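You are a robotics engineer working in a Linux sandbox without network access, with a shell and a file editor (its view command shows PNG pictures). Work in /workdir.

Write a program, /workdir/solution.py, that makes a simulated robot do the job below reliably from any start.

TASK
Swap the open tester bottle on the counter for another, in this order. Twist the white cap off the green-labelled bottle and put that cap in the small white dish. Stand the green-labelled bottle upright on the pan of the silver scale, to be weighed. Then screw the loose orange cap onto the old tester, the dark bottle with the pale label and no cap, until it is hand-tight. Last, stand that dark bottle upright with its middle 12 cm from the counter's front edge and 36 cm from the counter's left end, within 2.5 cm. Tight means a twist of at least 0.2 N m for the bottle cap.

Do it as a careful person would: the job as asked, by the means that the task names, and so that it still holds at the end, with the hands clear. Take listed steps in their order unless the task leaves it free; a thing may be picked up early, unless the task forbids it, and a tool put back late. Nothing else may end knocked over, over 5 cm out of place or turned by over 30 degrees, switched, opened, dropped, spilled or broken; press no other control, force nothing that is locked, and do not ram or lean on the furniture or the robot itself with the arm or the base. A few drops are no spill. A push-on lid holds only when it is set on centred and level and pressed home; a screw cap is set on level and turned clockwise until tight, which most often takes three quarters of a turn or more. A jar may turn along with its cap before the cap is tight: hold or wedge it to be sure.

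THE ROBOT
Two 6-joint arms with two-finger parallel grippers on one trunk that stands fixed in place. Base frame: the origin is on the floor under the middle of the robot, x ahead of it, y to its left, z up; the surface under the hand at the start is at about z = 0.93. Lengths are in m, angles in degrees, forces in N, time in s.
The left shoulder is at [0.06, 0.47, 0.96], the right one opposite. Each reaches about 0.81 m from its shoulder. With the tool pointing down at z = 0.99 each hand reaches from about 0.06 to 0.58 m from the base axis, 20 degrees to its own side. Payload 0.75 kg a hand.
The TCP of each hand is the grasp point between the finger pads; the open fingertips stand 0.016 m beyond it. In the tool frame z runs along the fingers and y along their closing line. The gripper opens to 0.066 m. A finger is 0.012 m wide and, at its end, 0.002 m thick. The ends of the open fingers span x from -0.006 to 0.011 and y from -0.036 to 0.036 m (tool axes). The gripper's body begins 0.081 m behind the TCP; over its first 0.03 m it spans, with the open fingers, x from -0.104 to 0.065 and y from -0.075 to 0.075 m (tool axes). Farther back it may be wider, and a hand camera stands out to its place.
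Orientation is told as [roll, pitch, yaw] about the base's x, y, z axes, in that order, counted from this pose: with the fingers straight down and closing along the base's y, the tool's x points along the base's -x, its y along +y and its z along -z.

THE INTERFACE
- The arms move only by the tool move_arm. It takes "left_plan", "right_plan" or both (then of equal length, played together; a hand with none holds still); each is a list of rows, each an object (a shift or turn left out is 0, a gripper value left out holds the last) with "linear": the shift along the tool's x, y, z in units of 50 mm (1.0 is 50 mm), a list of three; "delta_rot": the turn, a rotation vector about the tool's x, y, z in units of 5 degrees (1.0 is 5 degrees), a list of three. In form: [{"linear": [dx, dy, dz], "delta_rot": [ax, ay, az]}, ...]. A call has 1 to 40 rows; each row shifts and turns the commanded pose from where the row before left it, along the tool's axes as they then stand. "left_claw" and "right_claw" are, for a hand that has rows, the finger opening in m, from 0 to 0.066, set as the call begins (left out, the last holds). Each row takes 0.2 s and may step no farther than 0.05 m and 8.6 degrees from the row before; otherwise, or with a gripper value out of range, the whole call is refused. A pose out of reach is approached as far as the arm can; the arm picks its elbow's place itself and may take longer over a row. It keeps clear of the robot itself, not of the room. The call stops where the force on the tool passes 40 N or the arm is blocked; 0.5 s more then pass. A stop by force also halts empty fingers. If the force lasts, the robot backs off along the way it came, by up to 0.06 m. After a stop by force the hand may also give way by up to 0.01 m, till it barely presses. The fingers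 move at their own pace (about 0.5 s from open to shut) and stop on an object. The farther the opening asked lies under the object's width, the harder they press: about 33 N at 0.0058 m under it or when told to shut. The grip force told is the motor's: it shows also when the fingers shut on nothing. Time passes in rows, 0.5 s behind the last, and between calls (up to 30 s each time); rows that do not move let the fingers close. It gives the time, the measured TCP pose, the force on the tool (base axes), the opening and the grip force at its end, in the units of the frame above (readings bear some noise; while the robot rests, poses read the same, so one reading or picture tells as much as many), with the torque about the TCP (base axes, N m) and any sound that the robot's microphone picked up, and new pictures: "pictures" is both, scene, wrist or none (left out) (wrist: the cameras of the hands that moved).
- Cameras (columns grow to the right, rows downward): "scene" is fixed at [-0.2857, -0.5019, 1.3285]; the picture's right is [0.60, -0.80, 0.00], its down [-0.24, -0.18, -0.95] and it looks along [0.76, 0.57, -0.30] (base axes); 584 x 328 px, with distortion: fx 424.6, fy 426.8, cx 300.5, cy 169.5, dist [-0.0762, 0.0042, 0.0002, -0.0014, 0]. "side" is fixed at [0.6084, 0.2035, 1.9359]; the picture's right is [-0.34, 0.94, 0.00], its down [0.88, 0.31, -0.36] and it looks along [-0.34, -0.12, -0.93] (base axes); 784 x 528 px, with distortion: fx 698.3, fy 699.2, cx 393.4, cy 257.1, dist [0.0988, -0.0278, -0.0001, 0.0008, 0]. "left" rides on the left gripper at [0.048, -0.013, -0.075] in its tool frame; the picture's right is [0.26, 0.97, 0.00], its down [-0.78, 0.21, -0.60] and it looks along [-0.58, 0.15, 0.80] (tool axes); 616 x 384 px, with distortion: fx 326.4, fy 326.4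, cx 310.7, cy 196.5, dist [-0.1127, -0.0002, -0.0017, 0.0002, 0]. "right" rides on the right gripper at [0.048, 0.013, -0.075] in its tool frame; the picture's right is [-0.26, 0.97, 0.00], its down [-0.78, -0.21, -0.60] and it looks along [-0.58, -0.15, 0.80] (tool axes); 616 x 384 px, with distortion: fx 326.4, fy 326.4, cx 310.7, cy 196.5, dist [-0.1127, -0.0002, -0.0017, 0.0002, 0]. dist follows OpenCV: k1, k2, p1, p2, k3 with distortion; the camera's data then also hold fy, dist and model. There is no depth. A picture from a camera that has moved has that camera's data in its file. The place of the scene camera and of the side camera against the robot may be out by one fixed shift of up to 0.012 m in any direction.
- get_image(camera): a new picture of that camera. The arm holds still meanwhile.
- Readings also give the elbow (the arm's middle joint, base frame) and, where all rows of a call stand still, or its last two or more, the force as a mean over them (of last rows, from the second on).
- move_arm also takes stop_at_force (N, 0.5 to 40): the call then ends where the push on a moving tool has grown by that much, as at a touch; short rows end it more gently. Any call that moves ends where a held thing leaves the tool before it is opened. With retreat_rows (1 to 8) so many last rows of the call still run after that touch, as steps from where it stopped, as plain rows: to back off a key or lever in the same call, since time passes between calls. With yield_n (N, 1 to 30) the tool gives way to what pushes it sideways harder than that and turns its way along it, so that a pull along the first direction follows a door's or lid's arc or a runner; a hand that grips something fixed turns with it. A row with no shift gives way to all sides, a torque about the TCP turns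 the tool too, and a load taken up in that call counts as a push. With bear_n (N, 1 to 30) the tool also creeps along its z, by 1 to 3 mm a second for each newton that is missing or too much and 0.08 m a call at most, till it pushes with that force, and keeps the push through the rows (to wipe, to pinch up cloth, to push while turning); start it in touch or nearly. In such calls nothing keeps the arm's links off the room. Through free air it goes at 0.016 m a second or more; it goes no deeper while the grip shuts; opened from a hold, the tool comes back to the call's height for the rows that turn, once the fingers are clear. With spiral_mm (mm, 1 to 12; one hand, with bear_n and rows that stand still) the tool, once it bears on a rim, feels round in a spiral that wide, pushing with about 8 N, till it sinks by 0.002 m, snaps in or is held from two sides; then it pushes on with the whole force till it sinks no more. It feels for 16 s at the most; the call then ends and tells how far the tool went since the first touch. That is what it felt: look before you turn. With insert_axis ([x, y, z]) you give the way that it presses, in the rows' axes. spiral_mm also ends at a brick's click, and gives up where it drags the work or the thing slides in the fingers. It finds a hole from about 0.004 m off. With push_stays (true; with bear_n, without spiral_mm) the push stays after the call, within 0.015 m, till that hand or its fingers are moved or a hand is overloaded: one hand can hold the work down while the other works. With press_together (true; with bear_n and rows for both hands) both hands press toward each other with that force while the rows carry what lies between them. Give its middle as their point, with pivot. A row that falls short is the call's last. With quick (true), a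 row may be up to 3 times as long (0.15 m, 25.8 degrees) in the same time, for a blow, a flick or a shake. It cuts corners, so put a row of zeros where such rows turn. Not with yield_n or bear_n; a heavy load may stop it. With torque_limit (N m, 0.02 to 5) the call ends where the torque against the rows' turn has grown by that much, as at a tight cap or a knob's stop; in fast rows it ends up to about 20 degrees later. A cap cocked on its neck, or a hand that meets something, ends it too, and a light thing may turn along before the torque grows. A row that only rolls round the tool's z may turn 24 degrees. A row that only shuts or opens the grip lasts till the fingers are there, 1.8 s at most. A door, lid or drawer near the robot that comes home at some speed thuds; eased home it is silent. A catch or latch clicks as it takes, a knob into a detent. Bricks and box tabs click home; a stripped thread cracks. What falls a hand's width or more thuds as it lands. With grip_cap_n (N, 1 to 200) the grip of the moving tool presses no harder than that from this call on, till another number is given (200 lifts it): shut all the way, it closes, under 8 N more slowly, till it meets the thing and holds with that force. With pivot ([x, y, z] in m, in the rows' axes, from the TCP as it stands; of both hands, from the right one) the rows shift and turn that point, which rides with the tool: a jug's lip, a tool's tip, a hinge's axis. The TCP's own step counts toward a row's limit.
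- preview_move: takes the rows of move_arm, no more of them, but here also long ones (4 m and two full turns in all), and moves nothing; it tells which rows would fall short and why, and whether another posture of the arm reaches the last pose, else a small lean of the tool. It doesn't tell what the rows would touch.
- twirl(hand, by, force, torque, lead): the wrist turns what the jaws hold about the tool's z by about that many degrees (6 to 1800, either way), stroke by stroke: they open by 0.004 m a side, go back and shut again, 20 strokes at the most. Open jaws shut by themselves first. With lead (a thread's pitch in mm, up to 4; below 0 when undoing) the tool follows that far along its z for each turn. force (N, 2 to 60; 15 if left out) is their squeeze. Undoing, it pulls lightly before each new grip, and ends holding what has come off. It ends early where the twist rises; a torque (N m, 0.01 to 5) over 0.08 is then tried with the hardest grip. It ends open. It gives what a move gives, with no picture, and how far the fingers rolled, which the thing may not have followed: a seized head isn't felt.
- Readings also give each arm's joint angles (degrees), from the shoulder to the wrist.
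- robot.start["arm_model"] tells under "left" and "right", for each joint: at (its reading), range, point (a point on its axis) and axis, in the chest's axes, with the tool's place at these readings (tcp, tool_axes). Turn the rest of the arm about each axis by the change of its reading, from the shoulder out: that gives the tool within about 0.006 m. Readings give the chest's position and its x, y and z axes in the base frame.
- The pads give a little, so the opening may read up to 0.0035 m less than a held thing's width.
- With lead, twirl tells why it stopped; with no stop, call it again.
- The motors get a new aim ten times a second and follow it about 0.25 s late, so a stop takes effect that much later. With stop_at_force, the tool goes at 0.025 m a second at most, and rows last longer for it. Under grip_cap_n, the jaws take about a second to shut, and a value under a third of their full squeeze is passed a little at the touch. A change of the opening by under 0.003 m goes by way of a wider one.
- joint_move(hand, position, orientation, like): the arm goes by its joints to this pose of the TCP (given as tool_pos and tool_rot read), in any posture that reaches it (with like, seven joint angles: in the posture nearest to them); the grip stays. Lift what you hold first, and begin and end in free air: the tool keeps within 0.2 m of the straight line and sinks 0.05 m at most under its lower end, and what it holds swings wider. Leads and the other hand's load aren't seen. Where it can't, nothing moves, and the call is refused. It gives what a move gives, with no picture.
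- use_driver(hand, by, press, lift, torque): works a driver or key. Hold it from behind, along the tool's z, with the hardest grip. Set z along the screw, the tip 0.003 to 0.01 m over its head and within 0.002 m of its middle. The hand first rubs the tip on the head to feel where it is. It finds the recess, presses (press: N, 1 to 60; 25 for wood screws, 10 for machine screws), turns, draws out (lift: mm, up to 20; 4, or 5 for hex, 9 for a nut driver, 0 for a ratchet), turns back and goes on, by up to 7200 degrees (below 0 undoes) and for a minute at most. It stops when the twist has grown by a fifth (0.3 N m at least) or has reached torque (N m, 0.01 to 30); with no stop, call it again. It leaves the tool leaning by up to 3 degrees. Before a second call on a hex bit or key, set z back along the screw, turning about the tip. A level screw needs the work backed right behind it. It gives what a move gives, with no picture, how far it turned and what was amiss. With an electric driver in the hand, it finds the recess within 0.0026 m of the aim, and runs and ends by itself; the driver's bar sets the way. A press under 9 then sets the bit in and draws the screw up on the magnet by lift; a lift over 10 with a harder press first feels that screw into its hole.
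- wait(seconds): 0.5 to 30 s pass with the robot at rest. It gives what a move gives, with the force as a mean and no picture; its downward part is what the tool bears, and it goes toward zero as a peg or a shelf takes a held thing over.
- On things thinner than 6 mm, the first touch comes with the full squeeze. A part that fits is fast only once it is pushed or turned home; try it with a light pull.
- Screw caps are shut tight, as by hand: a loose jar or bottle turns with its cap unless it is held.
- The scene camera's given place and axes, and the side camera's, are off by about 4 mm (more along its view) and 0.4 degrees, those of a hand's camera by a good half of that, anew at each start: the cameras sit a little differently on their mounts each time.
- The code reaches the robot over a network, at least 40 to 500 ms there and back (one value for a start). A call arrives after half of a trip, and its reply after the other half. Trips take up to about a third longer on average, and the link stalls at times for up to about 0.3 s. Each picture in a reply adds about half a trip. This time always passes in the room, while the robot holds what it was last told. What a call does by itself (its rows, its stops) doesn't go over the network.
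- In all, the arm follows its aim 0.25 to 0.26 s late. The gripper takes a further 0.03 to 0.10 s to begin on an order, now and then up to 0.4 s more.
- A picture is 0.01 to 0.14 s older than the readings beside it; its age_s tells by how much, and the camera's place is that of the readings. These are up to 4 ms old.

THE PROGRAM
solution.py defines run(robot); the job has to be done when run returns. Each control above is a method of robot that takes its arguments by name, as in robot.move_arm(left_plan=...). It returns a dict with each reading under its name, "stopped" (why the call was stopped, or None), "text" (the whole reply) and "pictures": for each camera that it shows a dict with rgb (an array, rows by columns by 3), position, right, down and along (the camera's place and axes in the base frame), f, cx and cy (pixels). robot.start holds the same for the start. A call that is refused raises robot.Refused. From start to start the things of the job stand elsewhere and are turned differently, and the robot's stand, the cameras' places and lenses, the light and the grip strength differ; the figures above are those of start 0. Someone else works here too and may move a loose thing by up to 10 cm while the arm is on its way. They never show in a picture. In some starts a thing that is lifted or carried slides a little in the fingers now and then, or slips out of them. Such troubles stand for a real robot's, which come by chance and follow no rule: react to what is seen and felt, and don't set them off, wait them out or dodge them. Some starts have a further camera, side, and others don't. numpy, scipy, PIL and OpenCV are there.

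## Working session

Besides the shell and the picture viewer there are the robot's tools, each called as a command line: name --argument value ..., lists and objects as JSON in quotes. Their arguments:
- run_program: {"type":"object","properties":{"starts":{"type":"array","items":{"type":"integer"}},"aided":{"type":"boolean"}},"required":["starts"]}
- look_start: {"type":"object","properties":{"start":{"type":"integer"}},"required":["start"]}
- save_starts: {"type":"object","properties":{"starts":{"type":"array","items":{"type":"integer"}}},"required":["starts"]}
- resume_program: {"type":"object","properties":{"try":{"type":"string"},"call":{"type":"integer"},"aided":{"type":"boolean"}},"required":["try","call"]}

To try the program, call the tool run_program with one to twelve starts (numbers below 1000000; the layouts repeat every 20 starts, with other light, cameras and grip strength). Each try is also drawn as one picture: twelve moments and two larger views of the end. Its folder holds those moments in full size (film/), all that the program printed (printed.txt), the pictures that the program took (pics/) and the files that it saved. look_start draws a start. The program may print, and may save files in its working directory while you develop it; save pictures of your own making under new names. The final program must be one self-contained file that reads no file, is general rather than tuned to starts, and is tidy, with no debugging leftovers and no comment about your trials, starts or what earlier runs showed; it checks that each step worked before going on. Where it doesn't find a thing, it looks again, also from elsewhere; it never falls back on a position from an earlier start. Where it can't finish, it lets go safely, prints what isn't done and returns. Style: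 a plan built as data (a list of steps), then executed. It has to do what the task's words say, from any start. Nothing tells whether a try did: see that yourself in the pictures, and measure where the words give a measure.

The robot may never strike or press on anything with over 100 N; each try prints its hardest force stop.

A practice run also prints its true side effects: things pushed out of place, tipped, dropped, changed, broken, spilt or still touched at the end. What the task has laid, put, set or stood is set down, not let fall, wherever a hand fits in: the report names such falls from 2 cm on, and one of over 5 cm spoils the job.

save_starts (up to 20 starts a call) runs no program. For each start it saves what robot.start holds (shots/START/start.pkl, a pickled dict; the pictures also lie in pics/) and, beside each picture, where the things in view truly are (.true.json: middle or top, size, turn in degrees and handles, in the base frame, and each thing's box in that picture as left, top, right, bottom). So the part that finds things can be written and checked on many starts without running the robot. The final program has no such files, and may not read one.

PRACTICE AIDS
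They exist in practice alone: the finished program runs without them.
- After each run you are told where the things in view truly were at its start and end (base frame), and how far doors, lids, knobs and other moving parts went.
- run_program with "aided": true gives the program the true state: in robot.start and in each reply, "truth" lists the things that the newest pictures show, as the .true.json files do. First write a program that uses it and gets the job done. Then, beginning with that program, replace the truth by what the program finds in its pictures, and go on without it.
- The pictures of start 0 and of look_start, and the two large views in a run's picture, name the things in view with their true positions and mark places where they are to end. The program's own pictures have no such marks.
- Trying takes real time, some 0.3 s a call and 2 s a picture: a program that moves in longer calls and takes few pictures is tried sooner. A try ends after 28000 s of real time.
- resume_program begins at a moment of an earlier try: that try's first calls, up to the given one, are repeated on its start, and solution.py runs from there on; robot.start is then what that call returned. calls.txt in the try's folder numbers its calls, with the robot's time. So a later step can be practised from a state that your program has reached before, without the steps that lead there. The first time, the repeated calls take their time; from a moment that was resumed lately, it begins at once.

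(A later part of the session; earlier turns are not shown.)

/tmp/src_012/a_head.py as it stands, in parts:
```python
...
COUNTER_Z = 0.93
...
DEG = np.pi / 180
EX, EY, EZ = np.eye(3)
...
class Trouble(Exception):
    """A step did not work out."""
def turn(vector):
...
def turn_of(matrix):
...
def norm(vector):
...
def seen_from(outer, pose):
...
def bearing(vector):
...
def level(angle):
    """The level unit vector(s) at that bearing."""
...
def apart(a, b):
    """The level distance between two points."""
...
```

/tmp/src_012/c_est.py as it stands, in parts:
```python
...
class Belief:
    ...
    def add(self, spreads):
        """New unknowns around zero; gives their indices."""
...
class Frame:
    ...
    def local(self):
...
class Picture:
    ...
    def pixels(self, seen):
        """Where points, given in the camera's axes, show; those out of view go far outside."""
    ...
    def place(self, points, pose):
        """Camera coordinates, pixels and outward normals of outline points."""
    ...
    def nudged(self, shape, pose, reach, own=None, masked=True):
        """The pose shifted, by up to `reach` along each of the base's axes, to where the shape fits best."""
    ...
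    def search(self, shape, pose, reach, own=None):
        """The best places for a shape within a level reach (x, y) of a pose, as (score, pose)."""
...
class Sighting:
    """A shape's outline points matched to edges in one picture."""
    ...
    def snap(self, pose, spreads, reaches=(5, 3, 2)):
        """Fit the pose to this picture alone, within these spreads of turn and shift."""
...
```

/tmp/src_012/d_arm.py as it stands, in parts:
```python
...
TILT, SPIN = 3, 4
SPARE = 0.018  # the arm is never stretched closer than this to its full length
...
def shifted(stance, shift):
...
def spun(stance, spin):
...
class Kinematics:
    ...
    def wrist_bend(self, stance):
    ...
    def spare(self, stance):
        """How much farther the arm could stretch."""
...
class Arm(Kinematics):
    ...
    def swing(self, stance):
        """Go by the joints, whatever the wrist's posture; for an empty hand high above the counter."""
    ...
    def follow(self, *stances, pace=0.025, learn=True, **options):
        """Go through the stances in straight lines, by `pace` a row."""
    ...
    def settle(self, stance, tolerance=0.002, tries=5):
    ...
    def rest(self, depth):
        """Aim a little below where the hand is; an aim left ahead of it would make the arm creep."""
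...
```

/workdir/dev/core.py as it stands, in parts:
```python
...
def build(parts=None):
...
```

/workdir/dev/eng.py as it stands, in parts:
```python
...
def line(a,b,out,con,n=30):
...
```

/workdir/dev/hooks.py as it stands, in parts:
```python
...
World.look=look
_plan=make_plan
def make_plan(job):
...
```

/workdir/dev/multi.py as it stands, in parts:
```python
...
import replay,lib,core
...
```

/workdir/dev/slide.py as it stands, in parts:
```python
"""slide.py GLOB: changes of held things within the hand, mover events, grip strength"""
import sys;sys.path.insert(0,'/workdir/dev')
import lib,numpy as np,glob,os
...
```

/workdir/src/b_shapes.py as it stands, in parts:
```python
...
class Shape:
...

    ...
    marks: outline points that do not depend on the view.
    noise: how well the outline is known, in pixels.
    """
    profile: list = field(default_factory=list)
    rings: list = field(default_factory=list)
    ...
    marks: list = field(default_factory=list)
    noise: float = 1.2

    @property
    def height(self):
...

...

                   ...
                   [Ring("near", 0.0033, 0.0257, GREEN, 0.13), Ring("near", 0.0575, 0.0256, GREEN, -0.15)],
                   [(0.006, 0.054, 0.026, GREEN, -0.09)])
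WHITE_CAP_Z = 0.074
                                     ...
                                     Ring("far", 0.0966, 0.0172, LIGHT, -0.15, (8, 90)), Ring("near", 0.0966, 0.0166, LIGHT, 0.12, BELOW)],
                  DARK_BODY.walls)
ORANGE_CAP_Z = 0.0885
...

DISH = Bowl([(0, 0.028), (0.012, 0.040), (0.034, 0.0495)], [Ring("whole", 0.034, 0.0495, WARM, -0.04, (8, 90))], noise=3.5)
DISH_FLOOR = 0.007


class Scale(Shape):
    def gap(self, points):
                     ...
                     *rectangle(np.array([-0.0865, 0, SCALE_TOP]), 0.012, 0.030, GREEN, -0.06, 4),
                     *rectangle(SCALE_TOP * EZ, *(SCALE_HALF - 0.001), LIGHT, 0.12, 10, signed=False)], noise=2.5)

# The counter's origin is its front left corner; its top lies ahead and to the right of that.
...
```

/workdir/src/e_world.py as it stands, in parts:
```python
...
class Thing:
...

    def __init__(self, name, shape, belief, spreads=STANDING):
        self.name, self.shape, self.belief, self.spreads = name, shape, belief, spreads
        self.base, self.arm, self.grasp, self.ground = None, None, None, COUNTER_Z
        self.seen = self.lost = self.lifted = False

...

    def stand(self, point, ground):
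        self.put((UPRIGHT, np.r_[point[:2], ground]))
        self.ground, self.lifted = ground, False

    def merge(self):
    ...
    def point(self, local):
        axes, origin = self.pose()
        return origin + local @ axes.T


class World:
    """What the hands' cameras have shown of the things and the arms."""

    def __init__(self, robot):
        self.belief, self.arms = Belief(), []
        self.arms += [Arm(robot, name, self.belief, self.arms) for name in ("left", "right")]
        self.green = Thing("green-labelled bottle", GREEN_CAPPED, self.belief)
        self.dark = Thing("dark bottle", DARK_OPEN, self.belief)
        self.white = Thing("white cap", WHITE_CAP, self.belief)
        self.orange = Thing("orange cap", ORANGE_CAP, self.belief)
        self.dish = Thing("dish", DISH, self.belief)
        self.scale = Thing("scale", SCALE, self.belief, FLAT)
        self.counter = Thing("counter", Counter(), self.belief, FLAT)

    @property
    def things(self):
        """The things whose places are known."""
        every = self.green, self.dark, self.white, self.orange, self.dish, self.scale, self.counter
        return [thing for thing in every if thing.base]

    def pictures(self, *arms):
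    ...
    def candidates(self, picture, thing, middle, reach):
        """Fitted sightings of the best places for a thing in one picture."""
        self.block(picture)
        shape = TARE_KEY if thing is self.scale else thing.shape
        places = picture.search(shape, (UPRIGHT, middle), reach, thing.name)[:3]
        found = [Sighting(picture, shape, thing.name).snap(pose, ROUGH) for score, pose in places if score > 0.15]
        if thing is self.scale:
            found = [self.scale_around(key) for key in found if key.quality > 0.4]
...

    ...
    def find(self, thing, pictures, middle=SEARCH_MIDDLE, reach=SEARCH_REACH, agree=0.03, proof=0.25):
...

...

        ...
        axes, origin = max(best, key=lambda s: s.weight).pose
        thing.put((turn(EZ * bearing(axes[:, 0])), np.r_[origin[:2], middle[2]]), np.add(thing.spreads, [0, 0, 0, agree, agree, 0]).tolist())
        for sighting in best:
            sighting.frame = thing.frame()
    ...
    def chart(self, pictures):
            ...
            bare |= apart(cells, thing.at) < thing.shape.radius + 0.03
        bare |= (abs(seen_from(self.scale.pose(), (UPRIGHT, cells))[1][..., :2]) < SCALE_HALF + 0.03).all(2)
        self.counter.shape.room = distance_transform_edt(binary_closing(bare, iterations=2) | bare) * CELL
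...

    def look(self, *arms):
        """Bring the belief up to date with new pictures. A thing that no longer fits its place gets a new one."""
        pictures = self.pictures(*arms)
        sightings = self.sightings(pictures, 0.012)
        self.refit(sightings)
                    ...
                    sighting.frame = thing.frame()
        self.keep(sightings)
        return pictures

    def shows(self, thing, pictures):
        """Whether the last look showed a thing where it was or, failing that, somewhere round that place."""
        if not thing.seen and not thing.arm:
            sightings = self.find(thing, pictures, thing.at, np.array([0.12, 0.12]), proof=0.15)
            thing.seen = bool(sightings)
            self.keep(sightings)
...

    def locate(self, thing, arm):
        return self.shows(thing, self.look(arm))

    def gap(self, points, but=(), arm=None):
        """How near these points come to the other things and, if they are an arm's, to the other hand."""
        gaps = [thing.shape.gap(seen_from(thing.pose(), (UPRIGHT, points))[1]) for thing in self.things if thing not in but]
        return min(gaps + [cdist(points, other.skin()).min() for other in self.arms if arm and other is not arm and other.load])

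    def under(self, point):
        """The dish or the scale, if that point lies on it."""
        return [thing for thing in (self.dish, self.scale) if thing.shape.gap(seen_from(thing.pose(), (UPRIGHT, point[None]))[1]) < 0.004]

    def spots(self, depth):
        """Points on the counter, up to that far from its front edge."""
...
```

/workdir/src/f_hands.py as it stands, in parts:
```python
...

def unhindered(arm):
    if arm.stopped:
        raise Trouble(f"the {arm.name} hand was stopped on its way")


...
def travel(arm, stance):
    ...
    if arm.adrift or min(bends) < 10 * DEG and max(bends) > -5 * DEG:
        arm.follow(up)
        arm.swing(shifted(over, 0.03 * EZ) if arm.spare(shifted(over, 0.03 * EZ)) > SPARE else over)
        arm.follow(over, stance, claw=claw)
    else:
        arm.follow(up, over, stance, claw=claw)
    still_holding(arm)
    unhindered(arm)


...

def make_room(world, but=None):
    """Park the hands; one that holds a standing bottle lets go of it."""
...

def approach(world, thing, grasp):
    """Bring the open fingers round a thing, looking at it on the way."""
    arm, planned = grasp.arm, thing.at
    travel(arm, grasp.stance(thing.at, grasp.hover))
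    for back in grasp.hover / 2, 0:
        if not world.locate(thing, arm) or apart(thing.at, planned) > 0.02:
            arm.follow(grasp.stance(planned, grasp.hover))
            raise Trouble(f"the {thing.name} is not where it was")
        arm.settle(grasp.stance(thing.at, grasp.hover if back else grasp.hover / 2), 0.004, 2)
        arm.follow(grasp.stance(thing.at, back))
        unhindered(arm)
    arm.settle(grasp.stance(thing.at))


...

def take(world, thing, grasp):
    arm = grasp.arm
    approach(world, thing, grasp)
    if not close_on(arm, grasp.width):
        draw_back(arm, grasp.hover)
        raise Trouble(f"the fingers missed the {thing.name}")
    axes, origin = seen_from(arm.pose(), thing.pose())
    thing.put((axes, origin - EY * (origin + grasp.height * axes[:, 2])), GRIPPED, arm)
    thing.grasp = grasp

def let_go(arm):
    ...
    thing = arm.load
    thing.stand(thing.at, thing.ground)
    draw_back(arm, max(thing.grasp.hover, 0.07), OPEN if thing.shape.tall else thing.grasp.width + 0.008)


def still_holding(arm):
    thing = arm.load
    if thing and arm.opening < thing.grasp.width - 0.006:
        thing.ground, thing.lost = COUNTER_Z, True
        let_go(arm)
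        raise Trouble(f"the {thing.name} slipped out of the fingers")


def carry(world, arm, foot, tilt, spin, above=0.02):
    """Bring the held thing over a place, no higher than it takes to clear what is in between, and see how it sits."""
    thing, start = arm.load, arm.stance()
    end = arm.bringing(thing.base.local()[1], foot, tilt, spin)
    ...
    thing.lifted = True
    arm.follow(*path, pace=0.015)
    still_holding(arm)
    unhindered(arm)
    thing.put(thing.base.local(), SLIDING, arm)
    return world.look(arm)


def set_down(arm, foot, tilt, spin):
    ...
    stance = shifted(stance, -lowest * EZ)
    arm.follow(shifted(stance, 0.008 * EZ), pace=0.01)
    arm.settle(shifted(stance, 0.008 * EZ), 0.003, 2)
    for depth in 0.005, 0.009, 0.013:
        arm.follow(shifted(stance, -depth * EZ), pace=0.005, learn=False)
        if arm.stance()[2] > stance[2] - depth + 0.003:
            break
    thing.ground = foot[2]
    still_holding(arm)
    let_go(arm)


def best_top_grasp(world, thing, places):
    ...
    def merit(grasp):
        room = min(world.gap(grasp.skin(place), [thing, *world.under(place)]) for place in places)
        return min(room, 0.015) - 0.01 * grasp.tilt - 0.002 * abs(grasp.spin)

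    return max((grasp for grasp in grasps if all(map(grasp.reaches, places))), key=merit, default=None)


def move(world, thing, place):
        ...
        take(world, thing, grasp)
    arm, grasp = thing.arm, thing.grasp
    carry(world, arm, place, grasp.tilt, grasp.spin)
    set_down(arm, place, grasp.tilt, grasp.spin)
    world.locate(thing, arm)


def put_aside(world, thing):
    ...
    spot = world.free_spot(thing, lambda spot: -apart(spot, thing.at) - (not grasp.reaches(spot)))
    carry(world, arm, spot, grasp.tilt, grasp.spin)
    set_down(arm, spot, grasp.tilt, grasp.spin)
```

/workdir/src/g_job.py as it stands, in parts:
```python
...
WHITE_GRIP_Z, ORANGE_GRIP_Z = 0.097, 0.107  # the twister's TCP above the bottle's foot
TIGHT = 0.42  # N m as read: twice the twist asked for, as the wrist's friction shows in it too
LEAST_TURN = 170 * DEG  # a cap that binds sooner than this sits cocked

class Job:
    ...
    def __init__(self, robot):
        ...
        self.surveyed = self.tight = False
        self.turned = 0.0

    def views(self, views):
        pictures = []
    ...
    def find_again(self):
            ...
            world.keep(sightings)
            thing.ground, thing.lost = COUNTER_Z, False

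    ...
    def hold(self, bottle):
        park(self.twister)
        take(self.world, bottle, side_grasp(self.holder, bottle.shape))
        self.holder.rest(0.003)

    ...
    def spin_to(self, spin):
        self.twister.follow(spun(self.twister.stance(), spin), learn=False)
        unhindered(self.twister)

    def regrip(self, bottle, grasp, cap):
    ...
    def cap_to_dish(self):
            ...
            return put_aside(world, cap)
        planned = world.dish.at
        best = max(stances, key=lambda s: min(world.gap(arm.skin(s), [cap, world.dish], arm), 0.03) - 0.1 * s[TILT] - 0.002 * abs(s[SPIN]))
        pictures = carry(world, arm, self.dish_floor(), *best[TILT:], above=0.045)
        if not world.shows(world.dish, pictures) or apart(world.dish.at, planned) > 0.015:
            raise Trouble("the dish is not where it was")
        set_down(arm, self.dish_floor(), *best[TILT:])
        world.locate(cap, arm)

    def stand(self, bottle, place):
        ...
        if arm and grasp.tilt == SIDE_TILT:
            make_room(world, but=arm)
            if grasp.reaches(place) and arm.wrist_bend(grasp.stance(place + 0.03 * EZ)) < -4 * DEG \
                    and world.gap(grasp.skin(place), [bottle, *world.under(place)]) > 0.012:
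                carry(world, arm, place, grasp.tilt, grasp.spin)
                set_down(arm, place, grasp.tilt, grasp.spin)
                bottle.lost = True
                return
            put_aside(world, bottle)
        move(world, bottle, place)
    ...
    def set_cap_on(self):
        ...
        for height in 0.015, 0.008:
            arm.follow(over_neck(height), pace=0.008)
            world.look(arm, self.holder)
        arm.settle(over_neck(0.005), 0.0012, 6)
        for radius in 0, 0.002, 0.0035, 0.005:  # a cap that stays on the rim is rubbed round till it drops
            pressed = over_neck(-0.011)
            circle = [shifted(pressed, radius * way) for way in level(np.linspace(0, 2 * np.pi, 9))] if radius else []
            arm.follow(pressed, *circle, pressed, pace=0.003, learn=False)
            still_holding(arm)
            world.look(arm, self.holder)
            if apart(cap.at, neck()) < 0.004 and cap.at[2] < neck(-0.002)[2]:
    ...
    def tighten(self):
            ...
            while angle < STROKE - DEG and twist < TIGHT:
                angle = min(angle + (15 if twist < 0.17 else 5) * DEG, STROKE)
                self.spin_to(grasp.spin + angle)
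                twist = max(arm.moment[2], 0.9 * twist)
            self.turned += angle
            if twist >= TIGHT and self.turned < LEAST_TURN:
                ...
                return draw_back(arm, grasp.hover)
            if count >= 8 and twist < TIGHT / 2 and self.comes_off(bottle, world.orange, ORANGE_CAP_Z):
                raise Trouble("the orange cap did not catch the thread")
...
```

```bash
cd /workdir; grep -h -A3 "STEP.*stand the green" runs/013_start1[3-6]/dbg.txt | cut -c1-120; grep -h -A1 "STEP.*stand the dark" runs/013_*/dbg.txt | grep look| cut -c1-120; python3 dev/multi.py 012s2:249 013s13:111,$(grep -A1 "STEP.*stand the green" runs/013_start13/dbg.txt | awk '/look/{print $2}'),$(grep -A1 "STEP.*stand the dark" runs/013_start13/dbg.txt | awk '/look/{print $2}'),$(grep -A1 "STEP.*put the white" runs/013_start13/dbg.txt | awk '/look/{print $2}'),$(grep -A3 "STEP.*set the orange" runs/013_start13/dbg.txt | awk '/look/{a=$2}END{print a}')
```

```text
STEP 91 stand the green-labelled bottle on the pan right
  look 93 l gre^ 4,-2,3 t1 | dar* 4,-4,0
STEP 98 see where a thing has got to right
  look 102 l gre* 4,-4,0
--
STEP 87 stand the green-labelled bottle on the pan right
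  look 89 l gre^ -3,1,2 t1 | dar* -3,-1,0
STEP 94 see where a thing has got to right
  look 98 l gre* -1,0,0
--
STEP 92 stand the green-labelled bottle on the pan right
  look 94 l gre^ 6,-1,3 | dar* 7,-3,0
STEP 99 see where a thing has got to right
  look 103 l gre* 7,-2,0 | dar* 7,-3,0
--
STEP 91 stand the green-labelled bottle on the pan right
  look 93 l gre^ 2,-5,2 t1 | dar* 0,-7,0
STEP 98 see where a thing has got to right
  look 102 l gre* 3,-6,0 | dar* 0,-7,0
  look 214 l dar*^ 2,-3,-2 t1
  look 217 l dar*^ -4,0,-3 t1
  look 216 l dar*^ 4,-2,-3 t1
  look 211 l dar*^ -3,-3,-4 t2
  look 208 l dar*^ 2,-3,-4 t1
  look 216 l dar*^ 3,-2,-3 t1
  look 207 l dar*^ 1,3,-3 t1
  look 209 l dar*^ 3,1,-1 t1
  look 209 l dar*^ 5,0,-1 t1
  look 209 l dar*^ -2,1,-2 t1249 dar q0.22 n25/97
83 whi q0.83 n25/26 ora q0.74 n12/12 dis q0.74 n21/21
93 gre q0.29 n16/28 dar q0.76 n53/64 sca q0.50 n4/4
111 gre q0.00 n0/50 dar q0.55 n45/56 ora q0.68 n11/11 sca q0.41 n19/38 cou q0.39 n13/24
150 dar q0.61 n14/16 whi q0.88 n28/28 ora q0.47 n23/30 dis q0.63 n29/30 sca q0.32 n5/7 cou q0.79 n15/15
214 dar q0.63 n72/95
```

View /workdir/v/a.png

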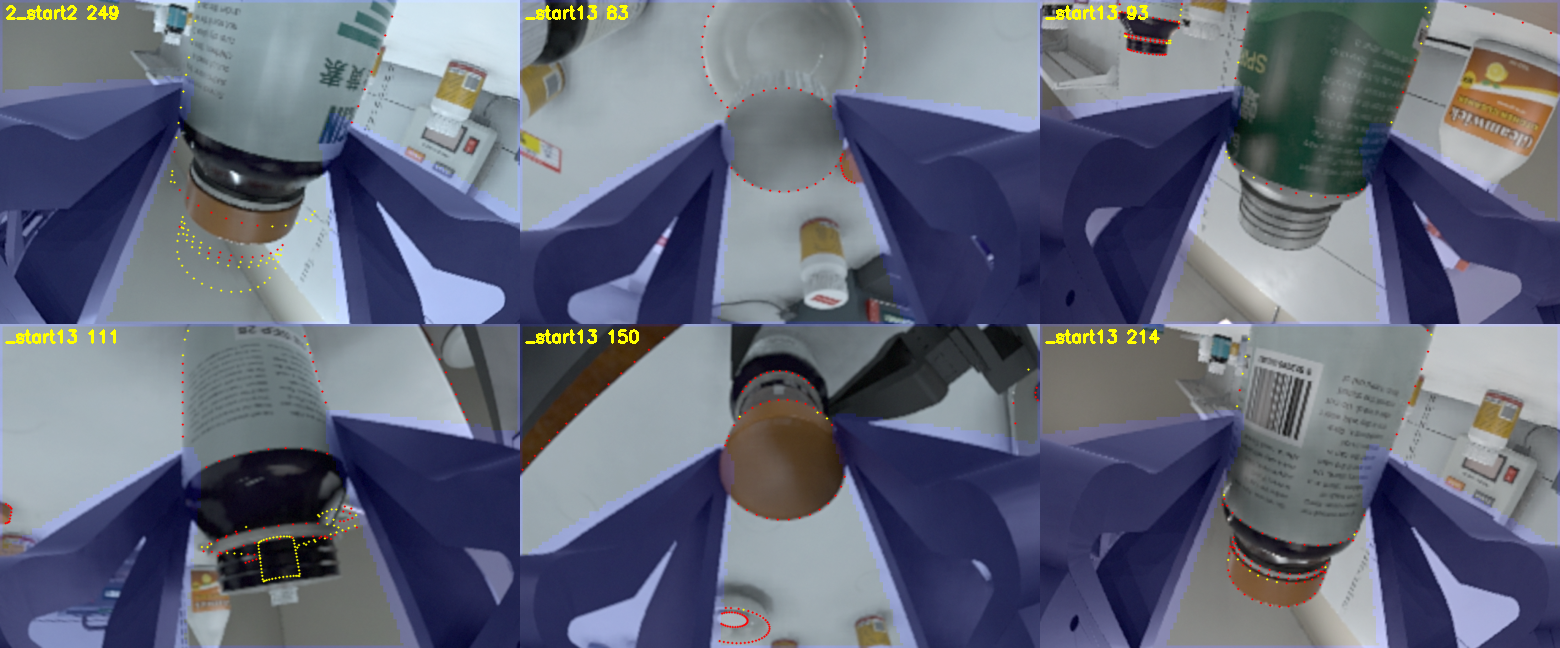

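```bash
cd /workdir; cp -r src /tmp/src_013; cat > /tmp/e3.py <<'E'
import sys;sys.path.insert(0,'/workdir/dev')
from sub import sub
# ---- seats
sub('b_shapes.py','''    noise: how well the outline is known, in pixels.
''','''    noise: how well the outline is known, in pixels.
    seat: (z, half x, half y) of the place on it where another thing can rest.
''')
sub('b_shapes.py','''    noise: float = 1.2
''','''    noise: float = 1.2
    seat: tuple = ()
''')
sub('b_shapes.py','''[(0.006, 0.054, 0.026, GREEN, -0.09)])''','''[(0.006, 0.054, 0.026, GREEN, -0.09)], seat=(0.080, 0.012, 0.012))''')
sub('b_shapes.py','''                  DARK_BODY.walls)''','''                  DARK_BODY.walls, seat=(0.093, 0.012, 0.012))''')
sub('b_shapes.py','''DISH = Bowl([(0, 0.028), (0.012, 0.040), (0.034, 0.0495)], [Ring("whole", 0.034, 0.0495, WARM, -0.04, (8, 90))], noise=3.5)
DISH_FLOOR = 0.007
''','''DISH_FLOOR = 0.007
DISH = Bowl([(0, 0.028), (0.012, 0.040), (0.034, 0.0495)], [Ring("whole", 0.034, 0.0495, WARM, -0.04, (8, 90))],
            noise=3.5, seat=(DISH_FLOOR, 0.035, 0.035))
''')
sub('b_shapes.py','''LIGHT, 0.12, 10, signed=False)], noise=2.5)''','''LIGHT, 0.12, 10, signed=False)],
              noise=2.5, seat=(SCALE_TOP, *SCALE_HALF))''')
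sub('e_world.py','''    def __init__(self, name, shape, belief, spreads=STANDING):
        self.name, self.shape, self.belief, self.spreads = name, shape, belief, spreads
        self.base, self.arm, self.grasp, self.ground = None, None, None, COUNTER_Z
''','''    def __init__(self, name, shape, belief, spreads=STANDING, bearers=()):
        self.name, self.shape, self.belief, self.spreads, self.bearers = name, shape, belief, spreads, bearers
        self.base = self.arm = self.grasp = None
''')
sub('e_world.py','''    def stand(self, point, ground):
        self.put((UPRIGHT, np.r_[point[:2], ground]))
        self.ground, self.lifted = ground, False
''','''    def put_in_hand(self, arm, pose, spreads):
        """Start anew from this pose in the base frame, moved to the middle between the fingers."""
        axes, origin = seen_from(arm.pose(), pose)
        self.put((axes, origin - EY * (origin - (origin @ axes[:, 2]) * axes[:, 2])), spreads, arm)

    def seats(self):
        """The things that could bear it."""
        return [other for other in self.bearers if other.base and other.shape.seat]

    def beneath(self, point):
        """What it would rest on at that point, if not on the counter."""
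        return [other for other in self.seats() if (abs(other.within(point)[:2]) < other.shape.seat[1:]).all()]

    def floor(self, point):
        return max((other.at[2] + other.shape.seat[0] for other in self.beneath(point)), default=COUNTER_Z)

    def stand(self):
        """Take it to stand upright on whatever is under it."""
        self.put((UPRIGHT, np.r_[self.at[:2], self.floor(self.at)]))
        self.lifted = False
''')
sub('e_world.py','''        return origin + local @ axes.T

''','''        return origin + local @ axes.T

    def within(self, points):
        """Points of the room in the thing's own axes."""
        return seen_from(self.pose(), (UPRIGHT, points))[1]

''')
sub('e_world.py','''        self.green = Thing("green-labelled bottle", GREEN_CAPPED, self.belief)
        self.dark = Thing("dark bottle", DARK_OPEN, self.belief)
        self.white = Thing("white cap", WHITE_CAP, self.belief)
        self.orange = Thing("orange cap", ORANGE_CAP, self.belief)
        self.dish = Thing("dish", DISH, self.belief)
        self.scale = Thing("scale", SCALE, self.belief, FLAT)
        self.counter = Thing("counter", Counter(), self.belief, FLAT)
''','''        self.counter = Thing("counter", Counter(), self.belief, FLAT)
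        self.scale = Thing("scale", SCALE, self.belief, FLAT)
        self.dish = Thing("dish", DISH, self.belief)
        self.green = Thing("green-labelled bottle", GREEN_CAPPED, self.belief, bearers=[self.scale])
        self.dark = Thing("dark bottle", DARK_OPEN, self.belief, bearers=[self.scale])
        self.white = Thing("white cap", WHITE_CAP, self.belief, bearers=[self.scale, self.dish, self.green, self.dark])
        self.orange = Thing("orange cap", ORANGE_CAP, self.belief, bearers=self.white.bearers)
''')
sub('e_world.py','''        """Fitted sightings of the best places for a thing in one picture."""
        self.block(picture)
        shape = TARE_KEY if thing is self.scale else thing.shape
        places = picture.search(shape, (UPRIGHT, middle), reach, thing.name)[:3]
        found = [Sighting(picture, shape, thing.name).snap(pose, ROUGH) for score, pose in places if score > 0.15]
''','''        """Fitted sightings of the best places for a thing in one picture: on the counter, or on what could bear it."""
        self.block(picture)
        shape = TARE_KEY if thing is self.scale else thing.shape
        regions = [(np.r_[middle[:2], COUNTER_Z], reach)]
        regions += [(other.point(other.shape.seat[0] * EZ), np.full(2, max(other.shape.seat[1:]))) for other in thing.seats()]
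        places = [place for middle, reach in regions for place in picture.search(shape, (UPRIGHT, middle), reach, thing.name)[:3]]
        found = [Sighting(picture, shape, thing.name).snap(pose, ROUGH) for score, pose in places
                 if score > 0.15 and abs(thing.floor(pose[1]) - pose[1][2]) < 0.002]
''')
sub('e_world.py','''        thing.put((turn(EZ * bearing(axes[:, 0])), np.r_[origin[:2], middle[2]]), np.add(thing.spreads, [0, 0, 0, agree, agree, 0]).tolist())
''','''        thing.put((turn(EZ * bearing(axes[:, 0])), np.r_[origin[:2], thing.floor(origin)]),
                  np.add(thing.spreads, [0, 0, 0, agree, agree, 0]).tolist())
''')
sub('e_world.py','''(abs(seen_from(self.scale.pose(), (UPRIGHT, cells))[1][..., :2]) < SCALE_HALF + 0.03)''','''(abs(self.scale.within(cells)[..., :2]) < SCALE_HALF + 0.03)''')
sub('e_world.py','''thing.shape.gap(seen_from(thing.pose(), (UPRIGHT, points))[1]) for''','''thing.shape.gap(thing.within(points)) for''')
sub('e_world.py','''    def under(self, point):
        """The dish or the scale, if that point lies on it."""
        return [thing for thing in (self.dish, self.scale) if thing.shape.gap(seen_from(thing.pose(), (UPRIGHT, point[None]))[1]) < 0.004]

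''','')
sub('e_world.py','''    def look(self, *arms):
        """Bring the belief up to date with new pictures. A thing that no longer fits its place gets a new one."""
        pictures = self.pictures(*arms)
''','''    def find_in_hand(self, thing, pictures):
        """See how a lifted thing sits now: it may have slid down, and swung about the fingers' closing line."""
        (tool, tcp), (axes, origin), slide = thing.arm.pose(), thing.pose(), 0.15 * thing.shape.height

        def tries(swings):
            poses = [(swing @ axes, tcp + swing @ (origin - tcp) - slide * EZ) for swing in map(turn, np.outer(swings, tool[:, 1]))]
            return [Sighting(picture, thing.shape, thing.name).snap(
                picture.nudged(thing.shape, pose, [0.006, 0.006, slide + 0.004], thing.name), ROUGH)
                for picture in pictures for pose in poses]

        for picture in pictures:
            self.block(picture)
        before = [self.sight(picture, thing, 0) for picture in pictures]
        after = tries([0])
        if max(sighting.quality for sighting in before + after) < 0.5:
            after += tries(np.array([-16, -8, 8, 16]) * DEG)
        best = max((sighting for sighting in after if sighting.sure), key=lambda s: s.weight, default=None)
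        if best and best.weight > 1.25 * max(sighting.weight for sighting in before):
            thing.put_in_hand(thing.arm, best.pose, SLIDING)
        else:
            thing.put(thing.base.local(), SLIDING, thing.arm)

    def look(self, *arms):
        """Bring the belief up to date with new pictures. A thing that no longer fits its place gets a new one."""
        pictures = self.pictures(*arms)
        for arm in arms:
            if arm.load and arm.load.lifted:
                self.find_in_hand(arm.load, pictures)
''')
sub('e_world.py','''            sightings = self.find(thing, pictures, thing.at, np.array([0.12, 0.12]), proof=0.15)
''','''            sightings = self.find(thing, pictures, thing.at, np.full(2, 0.22 if thing is self.scale else 0.12), proof=0.15)
''')
sub('e_world.py','''    def locate(self, thing, arm):
        return self.shows(thing, self.look(arm))
''','''    def locate(self, thing, *arms):
        return self.shows(thing, self.look(*arms))
''')

# ---- hands
sub('f_hands.py','''def unhindered(arm):
    if arm.stopped:
        raise Trouble(f"the {arm.name} hand was stopped on its way")
''','''def check(arm):
    """After a move: the hand must still have what it held, and must not have been stopped."""
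    thing = arm.load
    if thing and arm.opening < thing.grasp.width - 0.006:
        let_go(arm)
        thing.lost = True
        raise Trouble(f"the {thing.name} slipped out of the fingers")
    if arm.stopped:
        raise Trouble(f"the {arm.name} hand was stopped on its way")


def go(arm, *stances, **options):
    arm.follow(*stances, **options)
    check(arm)
''')
sub('f_hands.py','''        arm.follow(up)
        arm.swing(shifted(over, 0.03 * EZ) if arm.spare(shifted(over, 0.03 * EZ)) > SPARE else over)
        arm.follow(over, stance, claw=claw)
    else:
        arm.follow(up, over, stance, claw=claw)
    still_holding(arm)
    unhindered(arm)
''','''        go(arm, up)
        arm.swing(shifted(over, 0.03 * EZ) if arm.spare(shifted(over, 0.03 * EZ)) > SPARE else over)
        go(arm, over, stance, claw=claw)
    else:
        go(arm, up, over, stance, claw=claw)
''')
sub('f_hands.py','''def make_room(world, but=None):''','''def watch(arm, point):
    """Stand back with the camera toward a point."""
    travel(arm, view_stance(arm, arm.shoulder + 0.42 * level(bearing(point - arm.shoulder))))


def make_room(world, but=None):''')
sub('f_hands.py','''def approach(world, thing, grasp):
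    """Bring the open fingers round a thing, looking at it on the way."""
    arm, planned = grasp.arm, thing.at
    travel(arm, grasp.stance(thing.at, grasp.hover))
    for back in grasp.hover / 2, 0:
        if not world.locate(thing, arm) or apart(thing.at, planned) > 0.02:
            arm.follow(grasp.stance(planned, grasp.hover))
            raise Trouble(f"the {thing.name} is not where it was")
        arm.settle(grasp.stance(thing.at, grasp.hover if back else grasp.hover / 2), 0.004, 2)
        arm.follow(grasp.stance(thing.at, back))
        unhindered(arm)
    arm.settle(grasp.stance(thing.at))
''','''def approach(world, thing, grasp, *watchers):
    """Bring the open fingers round a thing, looking at it on the way; a watching hand looks before this one goes down."""
    arm, planned = grasp.arm, thing.at
    hover = grasp.stance(planned, grasp.hover)

    def confirm(retreat, *eyes):
        if not world.locate(thing, *eyes) or apart(thing.at, planned) > 0.02:
            arm.follow(retreat)
            raise Trouble(f"the {thing.name} is not where it was")

    if watchers:
        travel(arm, raised(arm, hover))
        confirm(raised(arm, hover), *watchers)
        go(arm, hover)
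    else:
        travel(arm, hover)
    for start, end in (grasp.hover, grasp.hover / 2), (grasp.hover / 2, 0):
        confirm(hover, arm)
        arm.settle(grasp.stance(thing.at, start), 0.004, 2)
        go(arm, grasp.stance(thing.at, end))
    arm.settle(grasp.stance(thing.at))
''')
sub('f_hands.py','''def take(world, thing, grasp):
    arm = grasp.arm
    approach(world, thing, grasp)
''','''def take(world, thing, grasp, *watchers):
    arm = grasp.arm
    approach(world, thing, grasp, *watchers)
''')
sub('f_hands.py','''    axes, origin = seen_from(arm.pose(), thing.pose())
    thing.put((axes, origin - EY * (origin + grasp.height * axes[:, 2])), GRIPPED, arm)
''','''    thing.put_in_hand(arm, thing.pose(), GRIPPED)
''')
sub('f_hands.py','''    thing.stand(thing.at, thing.ground)
''','''    thing.stand()
''')
sub('f_hands.py','''def still_holding(arm):
    thing = arm.load
    if thing and arm.opening < thing.grasp.width - 0.006:
        thing.ground, thing.lost = COUNTER_Z, True
        let_go(arm)
        raise Trouble(f"the {thing.name} slipped out of the fingers")


def carry(world, arm, foot, tilt, spin, above=0.02):
    """Bring the held thing over a place, no higher than it takes to clear what is in between, and see how it sits."""
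''','''def carry(world, arm, foot, tilt, spin, *watchers, above=0.02):
    """Bring the held thing over a place, no higher than it takes to clear what is in between, and look at both."""
''')
sub('f_hands.py','''    arm.follow(*path, pace=0.015)
    still_holding(arm)
    unhindered(arm)
    thing.put(thing.base.local(), SLIDING, arm)
    return world.look(arm)
''','''    go(arm, *path, pace=0.015)
    bearers = [(other, other.at) for other in thing.beneath(foot)]
    pictures = world.look(arm, *watchers)
    for other, planned in bearers:
        world.shows(other, pictures)
        other.lost = False
        if apart(other.at, planned) > 0.015:
            raise Trouble(f"the {other.name} is not where it was")
''')
sub('f_hands.py','''    arm.follow(shifted(stance, 0.008 * EZ), pace=0.01)
    arm.settle(shifted(stance, 0.008 * EZ), 0.003, 2)
    for depth in 0.005, 0.009, 0.013:
        arm.follow(shifted(stance, -depth * EZ), pace=0.005, learn=False)
        if arm.stance()[2] > stance[2] - depth + 0.003:
            break
    thing.ground = foot[2]
    still_holding(arm)
    let_go(arm)
''','''    go(arm, shifted(stance, 0.008 * EZ), pace=0.01)
    arm.settle(shifted(stance, 0.008 * EZ), 0.003, 2)
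    for depth in 0.005, 0.009, 0.013, 0.017:
        go(arm, shifted(stance, -depth * EZ), pace=0.005, learn=False)
        if arm.stance()[2] > stance[2] - depth + 0.003:
            break
    arm.rest(0.002)
    let_go(arm)


def lay(world, arm, foot, tilt, spin, *watchers, above=0.02):
    """Carry the held thing to a place, set it down, and see that it and what bears it are there."""
    thing = arm.load
    carry(world, arm, foot, tilt, spin, *watchers, above=above)
    set_down(arm, foot, tilt, spin)
    pictures = world.look(*watchers or [arm])
    for each in thing, *thing.beneath(foot):
        world.shows(each, pictures)
''')
sub('f_hands.py','[thing, *world.under(place)]','[thing, *thing.beneath(place)]')
sub('f_hands.py','''    arm, grasp = thing.arm, thing.grasp
    carry(world, arm, place, grasp.tilt, grasp.spin)
    set_down(arm, place, grasp.tilt, grasp.spin)
    world.locate(thing, arm)
''','''    lay(world, thing.arm, place, thing.grasp.tilt, thing.grasp.spin)
''')
sub('f_hands.py','''    carry(world, arm, spot, grasp.tilt, grasp.spin)
    set_down(arm, spot, grasp.tilt, grasp.spin)
''','''    lay(world, arm, spot, grasp.tilt, grasp.spin)
''')
sub('f_hands.py','''    return max((grasp for grasp in grasps if all(map(grasp.reaches, places))), key=merit, default=None)
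''','''    return max((grasp for grasp in grasps if all(map(grasp.reaches, places))), key=merit, default=None)
''')

# ---- job
sub('g_job.py','thing.ground, thing.lost = COUNTER_Z, False','thing.lost = False')
sub('g_job.py','''        park(self.twister)
        take(self.world, bottle, side_grasp(self.holder, bottle.shape))
''','''        watch(self.twister, bottle.at)
        take(self.world, bottle, side_grasp(self.holder, bottle.shape), self.twister)
''')
sub('g_job.py','''        self.twister.follow(spun(self.twister.stance(), spin), learn=False)
        unhindered(self.twister)
''','''        go(self.twister, spun(self.twister.stance(), spin), learn=False)
''')
sub('g_job.py','''        planned = world.dish.at
''','')
sub('g_job.py','''        pictures = carry(world, arm, self.dish_floor(), *best[TILT:], above=0.045)
        if not world.shows(world.dish, pictures) or apart(world.dish.at, planned) > 0.015:
            raise Trouble("the dish is not where it was")
        set_down(arm, self.dish_floor(), *best[TILT:])
        world.locate(cap, arm)
''','''        lay(world, arm, self.dish_floor, *best[TILT:], above=0.045)
''')
E
python3 /tmp/e3.py; grep -n "dish_floor\|self.pan\|job.pan\|goal" src/*.py
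```

```text
src/g_job.py:59:    def goal(self):
src/g_job.py:65:    def dish_floor(self):
src/g_job.py:90:        spots = [spot for spot in world.spots(0.21) if bottle is world.green or apart(spot, self.goal()) > 0.06]
src/g_job.py:156:            return move(world, cap, self.dish_floor())
src/g_job.py:157:        stances = [arm.bringing(cap.base.local()[1], self.dish_floor(), tilt, spin)
src/g_job.py:163:        lay(world, arm, self.dish_floor, *best[TILT:], above=0.045)
src/g_job.py:296:        Step("put the white cap in the dish", job.cap_to_dish, lambda: white.rests_at(job.dish_floor(), 0.033)),
src/g_job.py:297:        Step("stand the green-labelled bottle on the pan", lambda: job.stand(green, job.pan()), lambda: green.rests_at(job.pan(), 0.02)),
src/g_job.py:304:        Step("stand the dark bottle in its place", lambda: job.stand(dark, job.goal()), lambda: dark.rests_at(job.goal(), 0.012)),
```

```bash
cd /workdir; cat > /tmp/e4.py <<'E'
import sys;sys.path.insert(0,'/workdir/dev')
from sub import sub
sub('g_job.py','lay(world, arm, self.dish_floor, *best','lay(world, arm, self.dish_floor(), *best')
sub('e_world.py','''    def shows(self, thing, pictures):
        """Whether the last look showed a thing where it was or, failing that, somewhere round that place."""
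        if not thing.seen and not thing.arm:
''','''    def trace(self, thing, pictures):
        """If the last look didn't show a thing where it was, search its pictures round that place."""
        if not thing.seen and not thing.arm:
''')
sub('e_world.py','''            self.keep(sightings)
        thing.lost = not thing.seen''','''            self.keep(sightings)

    def shows(self, thing, pictures):
        self.trace(thing, pictures)
        thing.lost = not thing.seen''')
sub('f_hands.py','''        world.shows(other, pictures)
        other.lost = False
''','''        world.trace(other, pictures)
''')
sub('f_hands.py','''    thing = arm.load
    carry(world, arm, foot, tilt, spin, *watchers, above=above)
    set_down(arm, foot, tilt, spin)
    pictures = world.look(*watchers or [arm])
    for each in thing, *thing.beneath(foot):
        world.shows(each, pictures)
''','''    thing, bearers = arm.load, arm.load.beneath(foot)
    ground = (bearers or [world.counter])[0]
    spot = ground.within(foot)
    carry(world, arm, foot, tilt, spin, *watchers, above=above)
    set_down(arm, ground.point(spot), tilt, spin)
    pictures = world.look(*watchers or [arm])
    for each in *bearers, thing:
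        world.shows(each, pictures)
''')
sub('g_job.py','''            make_room(world, but=arm)
            if grasp.reaches(place) and arm.wrist_bend(grasp.stance(place + 0.03 * EZ)) < -4 * DEG \\
                    and world.gap(grasp.skin(place), [bottle, *world.under(place)]) > 0.012:
                carry(world, arm, place, grasp.tilt, grasp.spin)
                set_down(arm, place, grasp.tilt, grasp.spin)
                bottle.lost = True
                return
''','''            if grasp.reaches(place) and arm.wrist_bend(grasp.stance(place + 0.03 * EZ)) < -4 * DEG \\
                    and world.gap(grasp.skin(place), [bottle, *bottle.beneath(place)]) > 0.012:
                watch(self.twister, place)
                return lay(world, arm, place, grasp.tilt, grasp.spin, self.twister)
            park(self.twister)
''')
sub('g_job.py','''            arm.follow(over_neck(height), pace=0.008)
''','''            go(arm, over_neck(height), pace=0.008)
''')
sub('g_job.py','''            arm.follow(pressed, *circle, pressed, pace=0.003, learn=False)
            still_holding(arm)
''','''            go(arm, pressed, *circle, pressed, pace=0.003, learn=False)
''')
sub('g_job.py','''        arm.settle(over_neck(0.005), 0.0012, 6)
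''','''        arm.settle(over_neck(0.005), 0.0012, 6)
        check(arm)
''')
sub('g_job.py','''TIGHT = 0.42  # N m as read: twice the twist asked for, as the wrist's friction shows in it too
''','''TIGHT = 0.33  # N m beyond the drag of a free turn: the 0.2 asked for, with a margin for the reading's noise
''')
sub('g_job.py','''        self.turned = 0.0

    def views''','''        self.turned, self.felt = 0.0, []

    def views''')
sub('g_job.py','''angle + (15 if twist < 0.17 else 5) * DEG, STROKE)
                self.spin_to(grasp.spin + angle)
                twist = max(arm.moment[2], 0.9 * twist)
''','''angle + (15 if twist < TIGHT / 4 else 5) * DEG, STROKE)
                self.spin_to(grasp.spin + angle)
                self.felt.append(arm.moment[2])
                twist = max(arm.moment[2] - np.clip(np.median(self.felt), 0.07, 0.2), 0.9 * twist)
''')
sub('g_job.py','twist < TIGHT / 2 and','twist < TIGHT / 3 and')
sub('/workdir/dev/hooks.py','''_plan=make_plan''','''_pih=Thing.put_in_hand
def put_in_hand(T,arm,pose,spreads):
    if spreads is SLIDING: dbg('  SLID',T.name,np.round((pose[1]-T.at)*1e3),round(np.degrees(norm(turn_of(pose[0].T@T.pose()[0])))))
    _pih(T,arm,pose,spreads)
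Thing.put_in_hand=put_in_hand
_plan=make_plan''')
E
python3 /tmp/e4.py; grep -n "still_holding\|unhindered\|\.ground\|under(" src/*.py; python3 dev/mk.py all hooks harness
cat > dev/names.py <<'E'
"""names that are used but never bound, and bound at top level but never used"""
import ast,sys,builtins,re
sys.path.insert(0,'/workdir/dev'); import core
src=core.build(); t=ast.parse(src)
bound=set(dir(builtins)); used={}; defs=[]
for n in ast.walk(t):
    if isinstance(n,ast.Name):
        if isinstance(n.ctx,ast.Load): used[n.id]=1
        else: bound.add(n.id); defs.append(n.id)
    elif isinstance(n,(ast.FunctionDef,ast.ClassDef)): bound.add(n.name); defs.append(n.name)
    elif isinstance(n,ast.arg): bound.add(n.arg); defs.append(n.arg)
    elif isinstance(n,ast.alias): bound.add(n.asname or n.name); defs.append(n.asname or n.name)
    elif isinstance(n,ast.ExceptHandler) and n.name: bound.add(n.name)
    elif isinstance(n,ast.Attribute):
        if isinstance(n.ctx,ast.Load): used['.'+n.attr]=1
        else: defs.append(n.attr)
print('unbound',[u for u in used if u[0]!='.' and u not in bound])
print('unused',sorted({d for d in defs if d not in used and '.'+d not in used}))
print('long',[(i+1,len(l)) for i,l in enumerate(src.split('\n')) if len(l)>130])
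E
python3 dev/names.py; python3 dev/multi.py -p 012s2:37 2>&1 | tail -3
```

```text
unbound []
unused ['_', 'grip', 'run']
long [(218, 141), (219, 139), (1088, 132), (1145, 131), (1189, 133), (1499, 134), (1570, 139), (1601, 142), (1704, 137)]
  File "/workdir/dev/lib.py", line 33, in sheet
    h=max(i.shape[0] for i in out)
ValueError: max() iterable argument is empty
```

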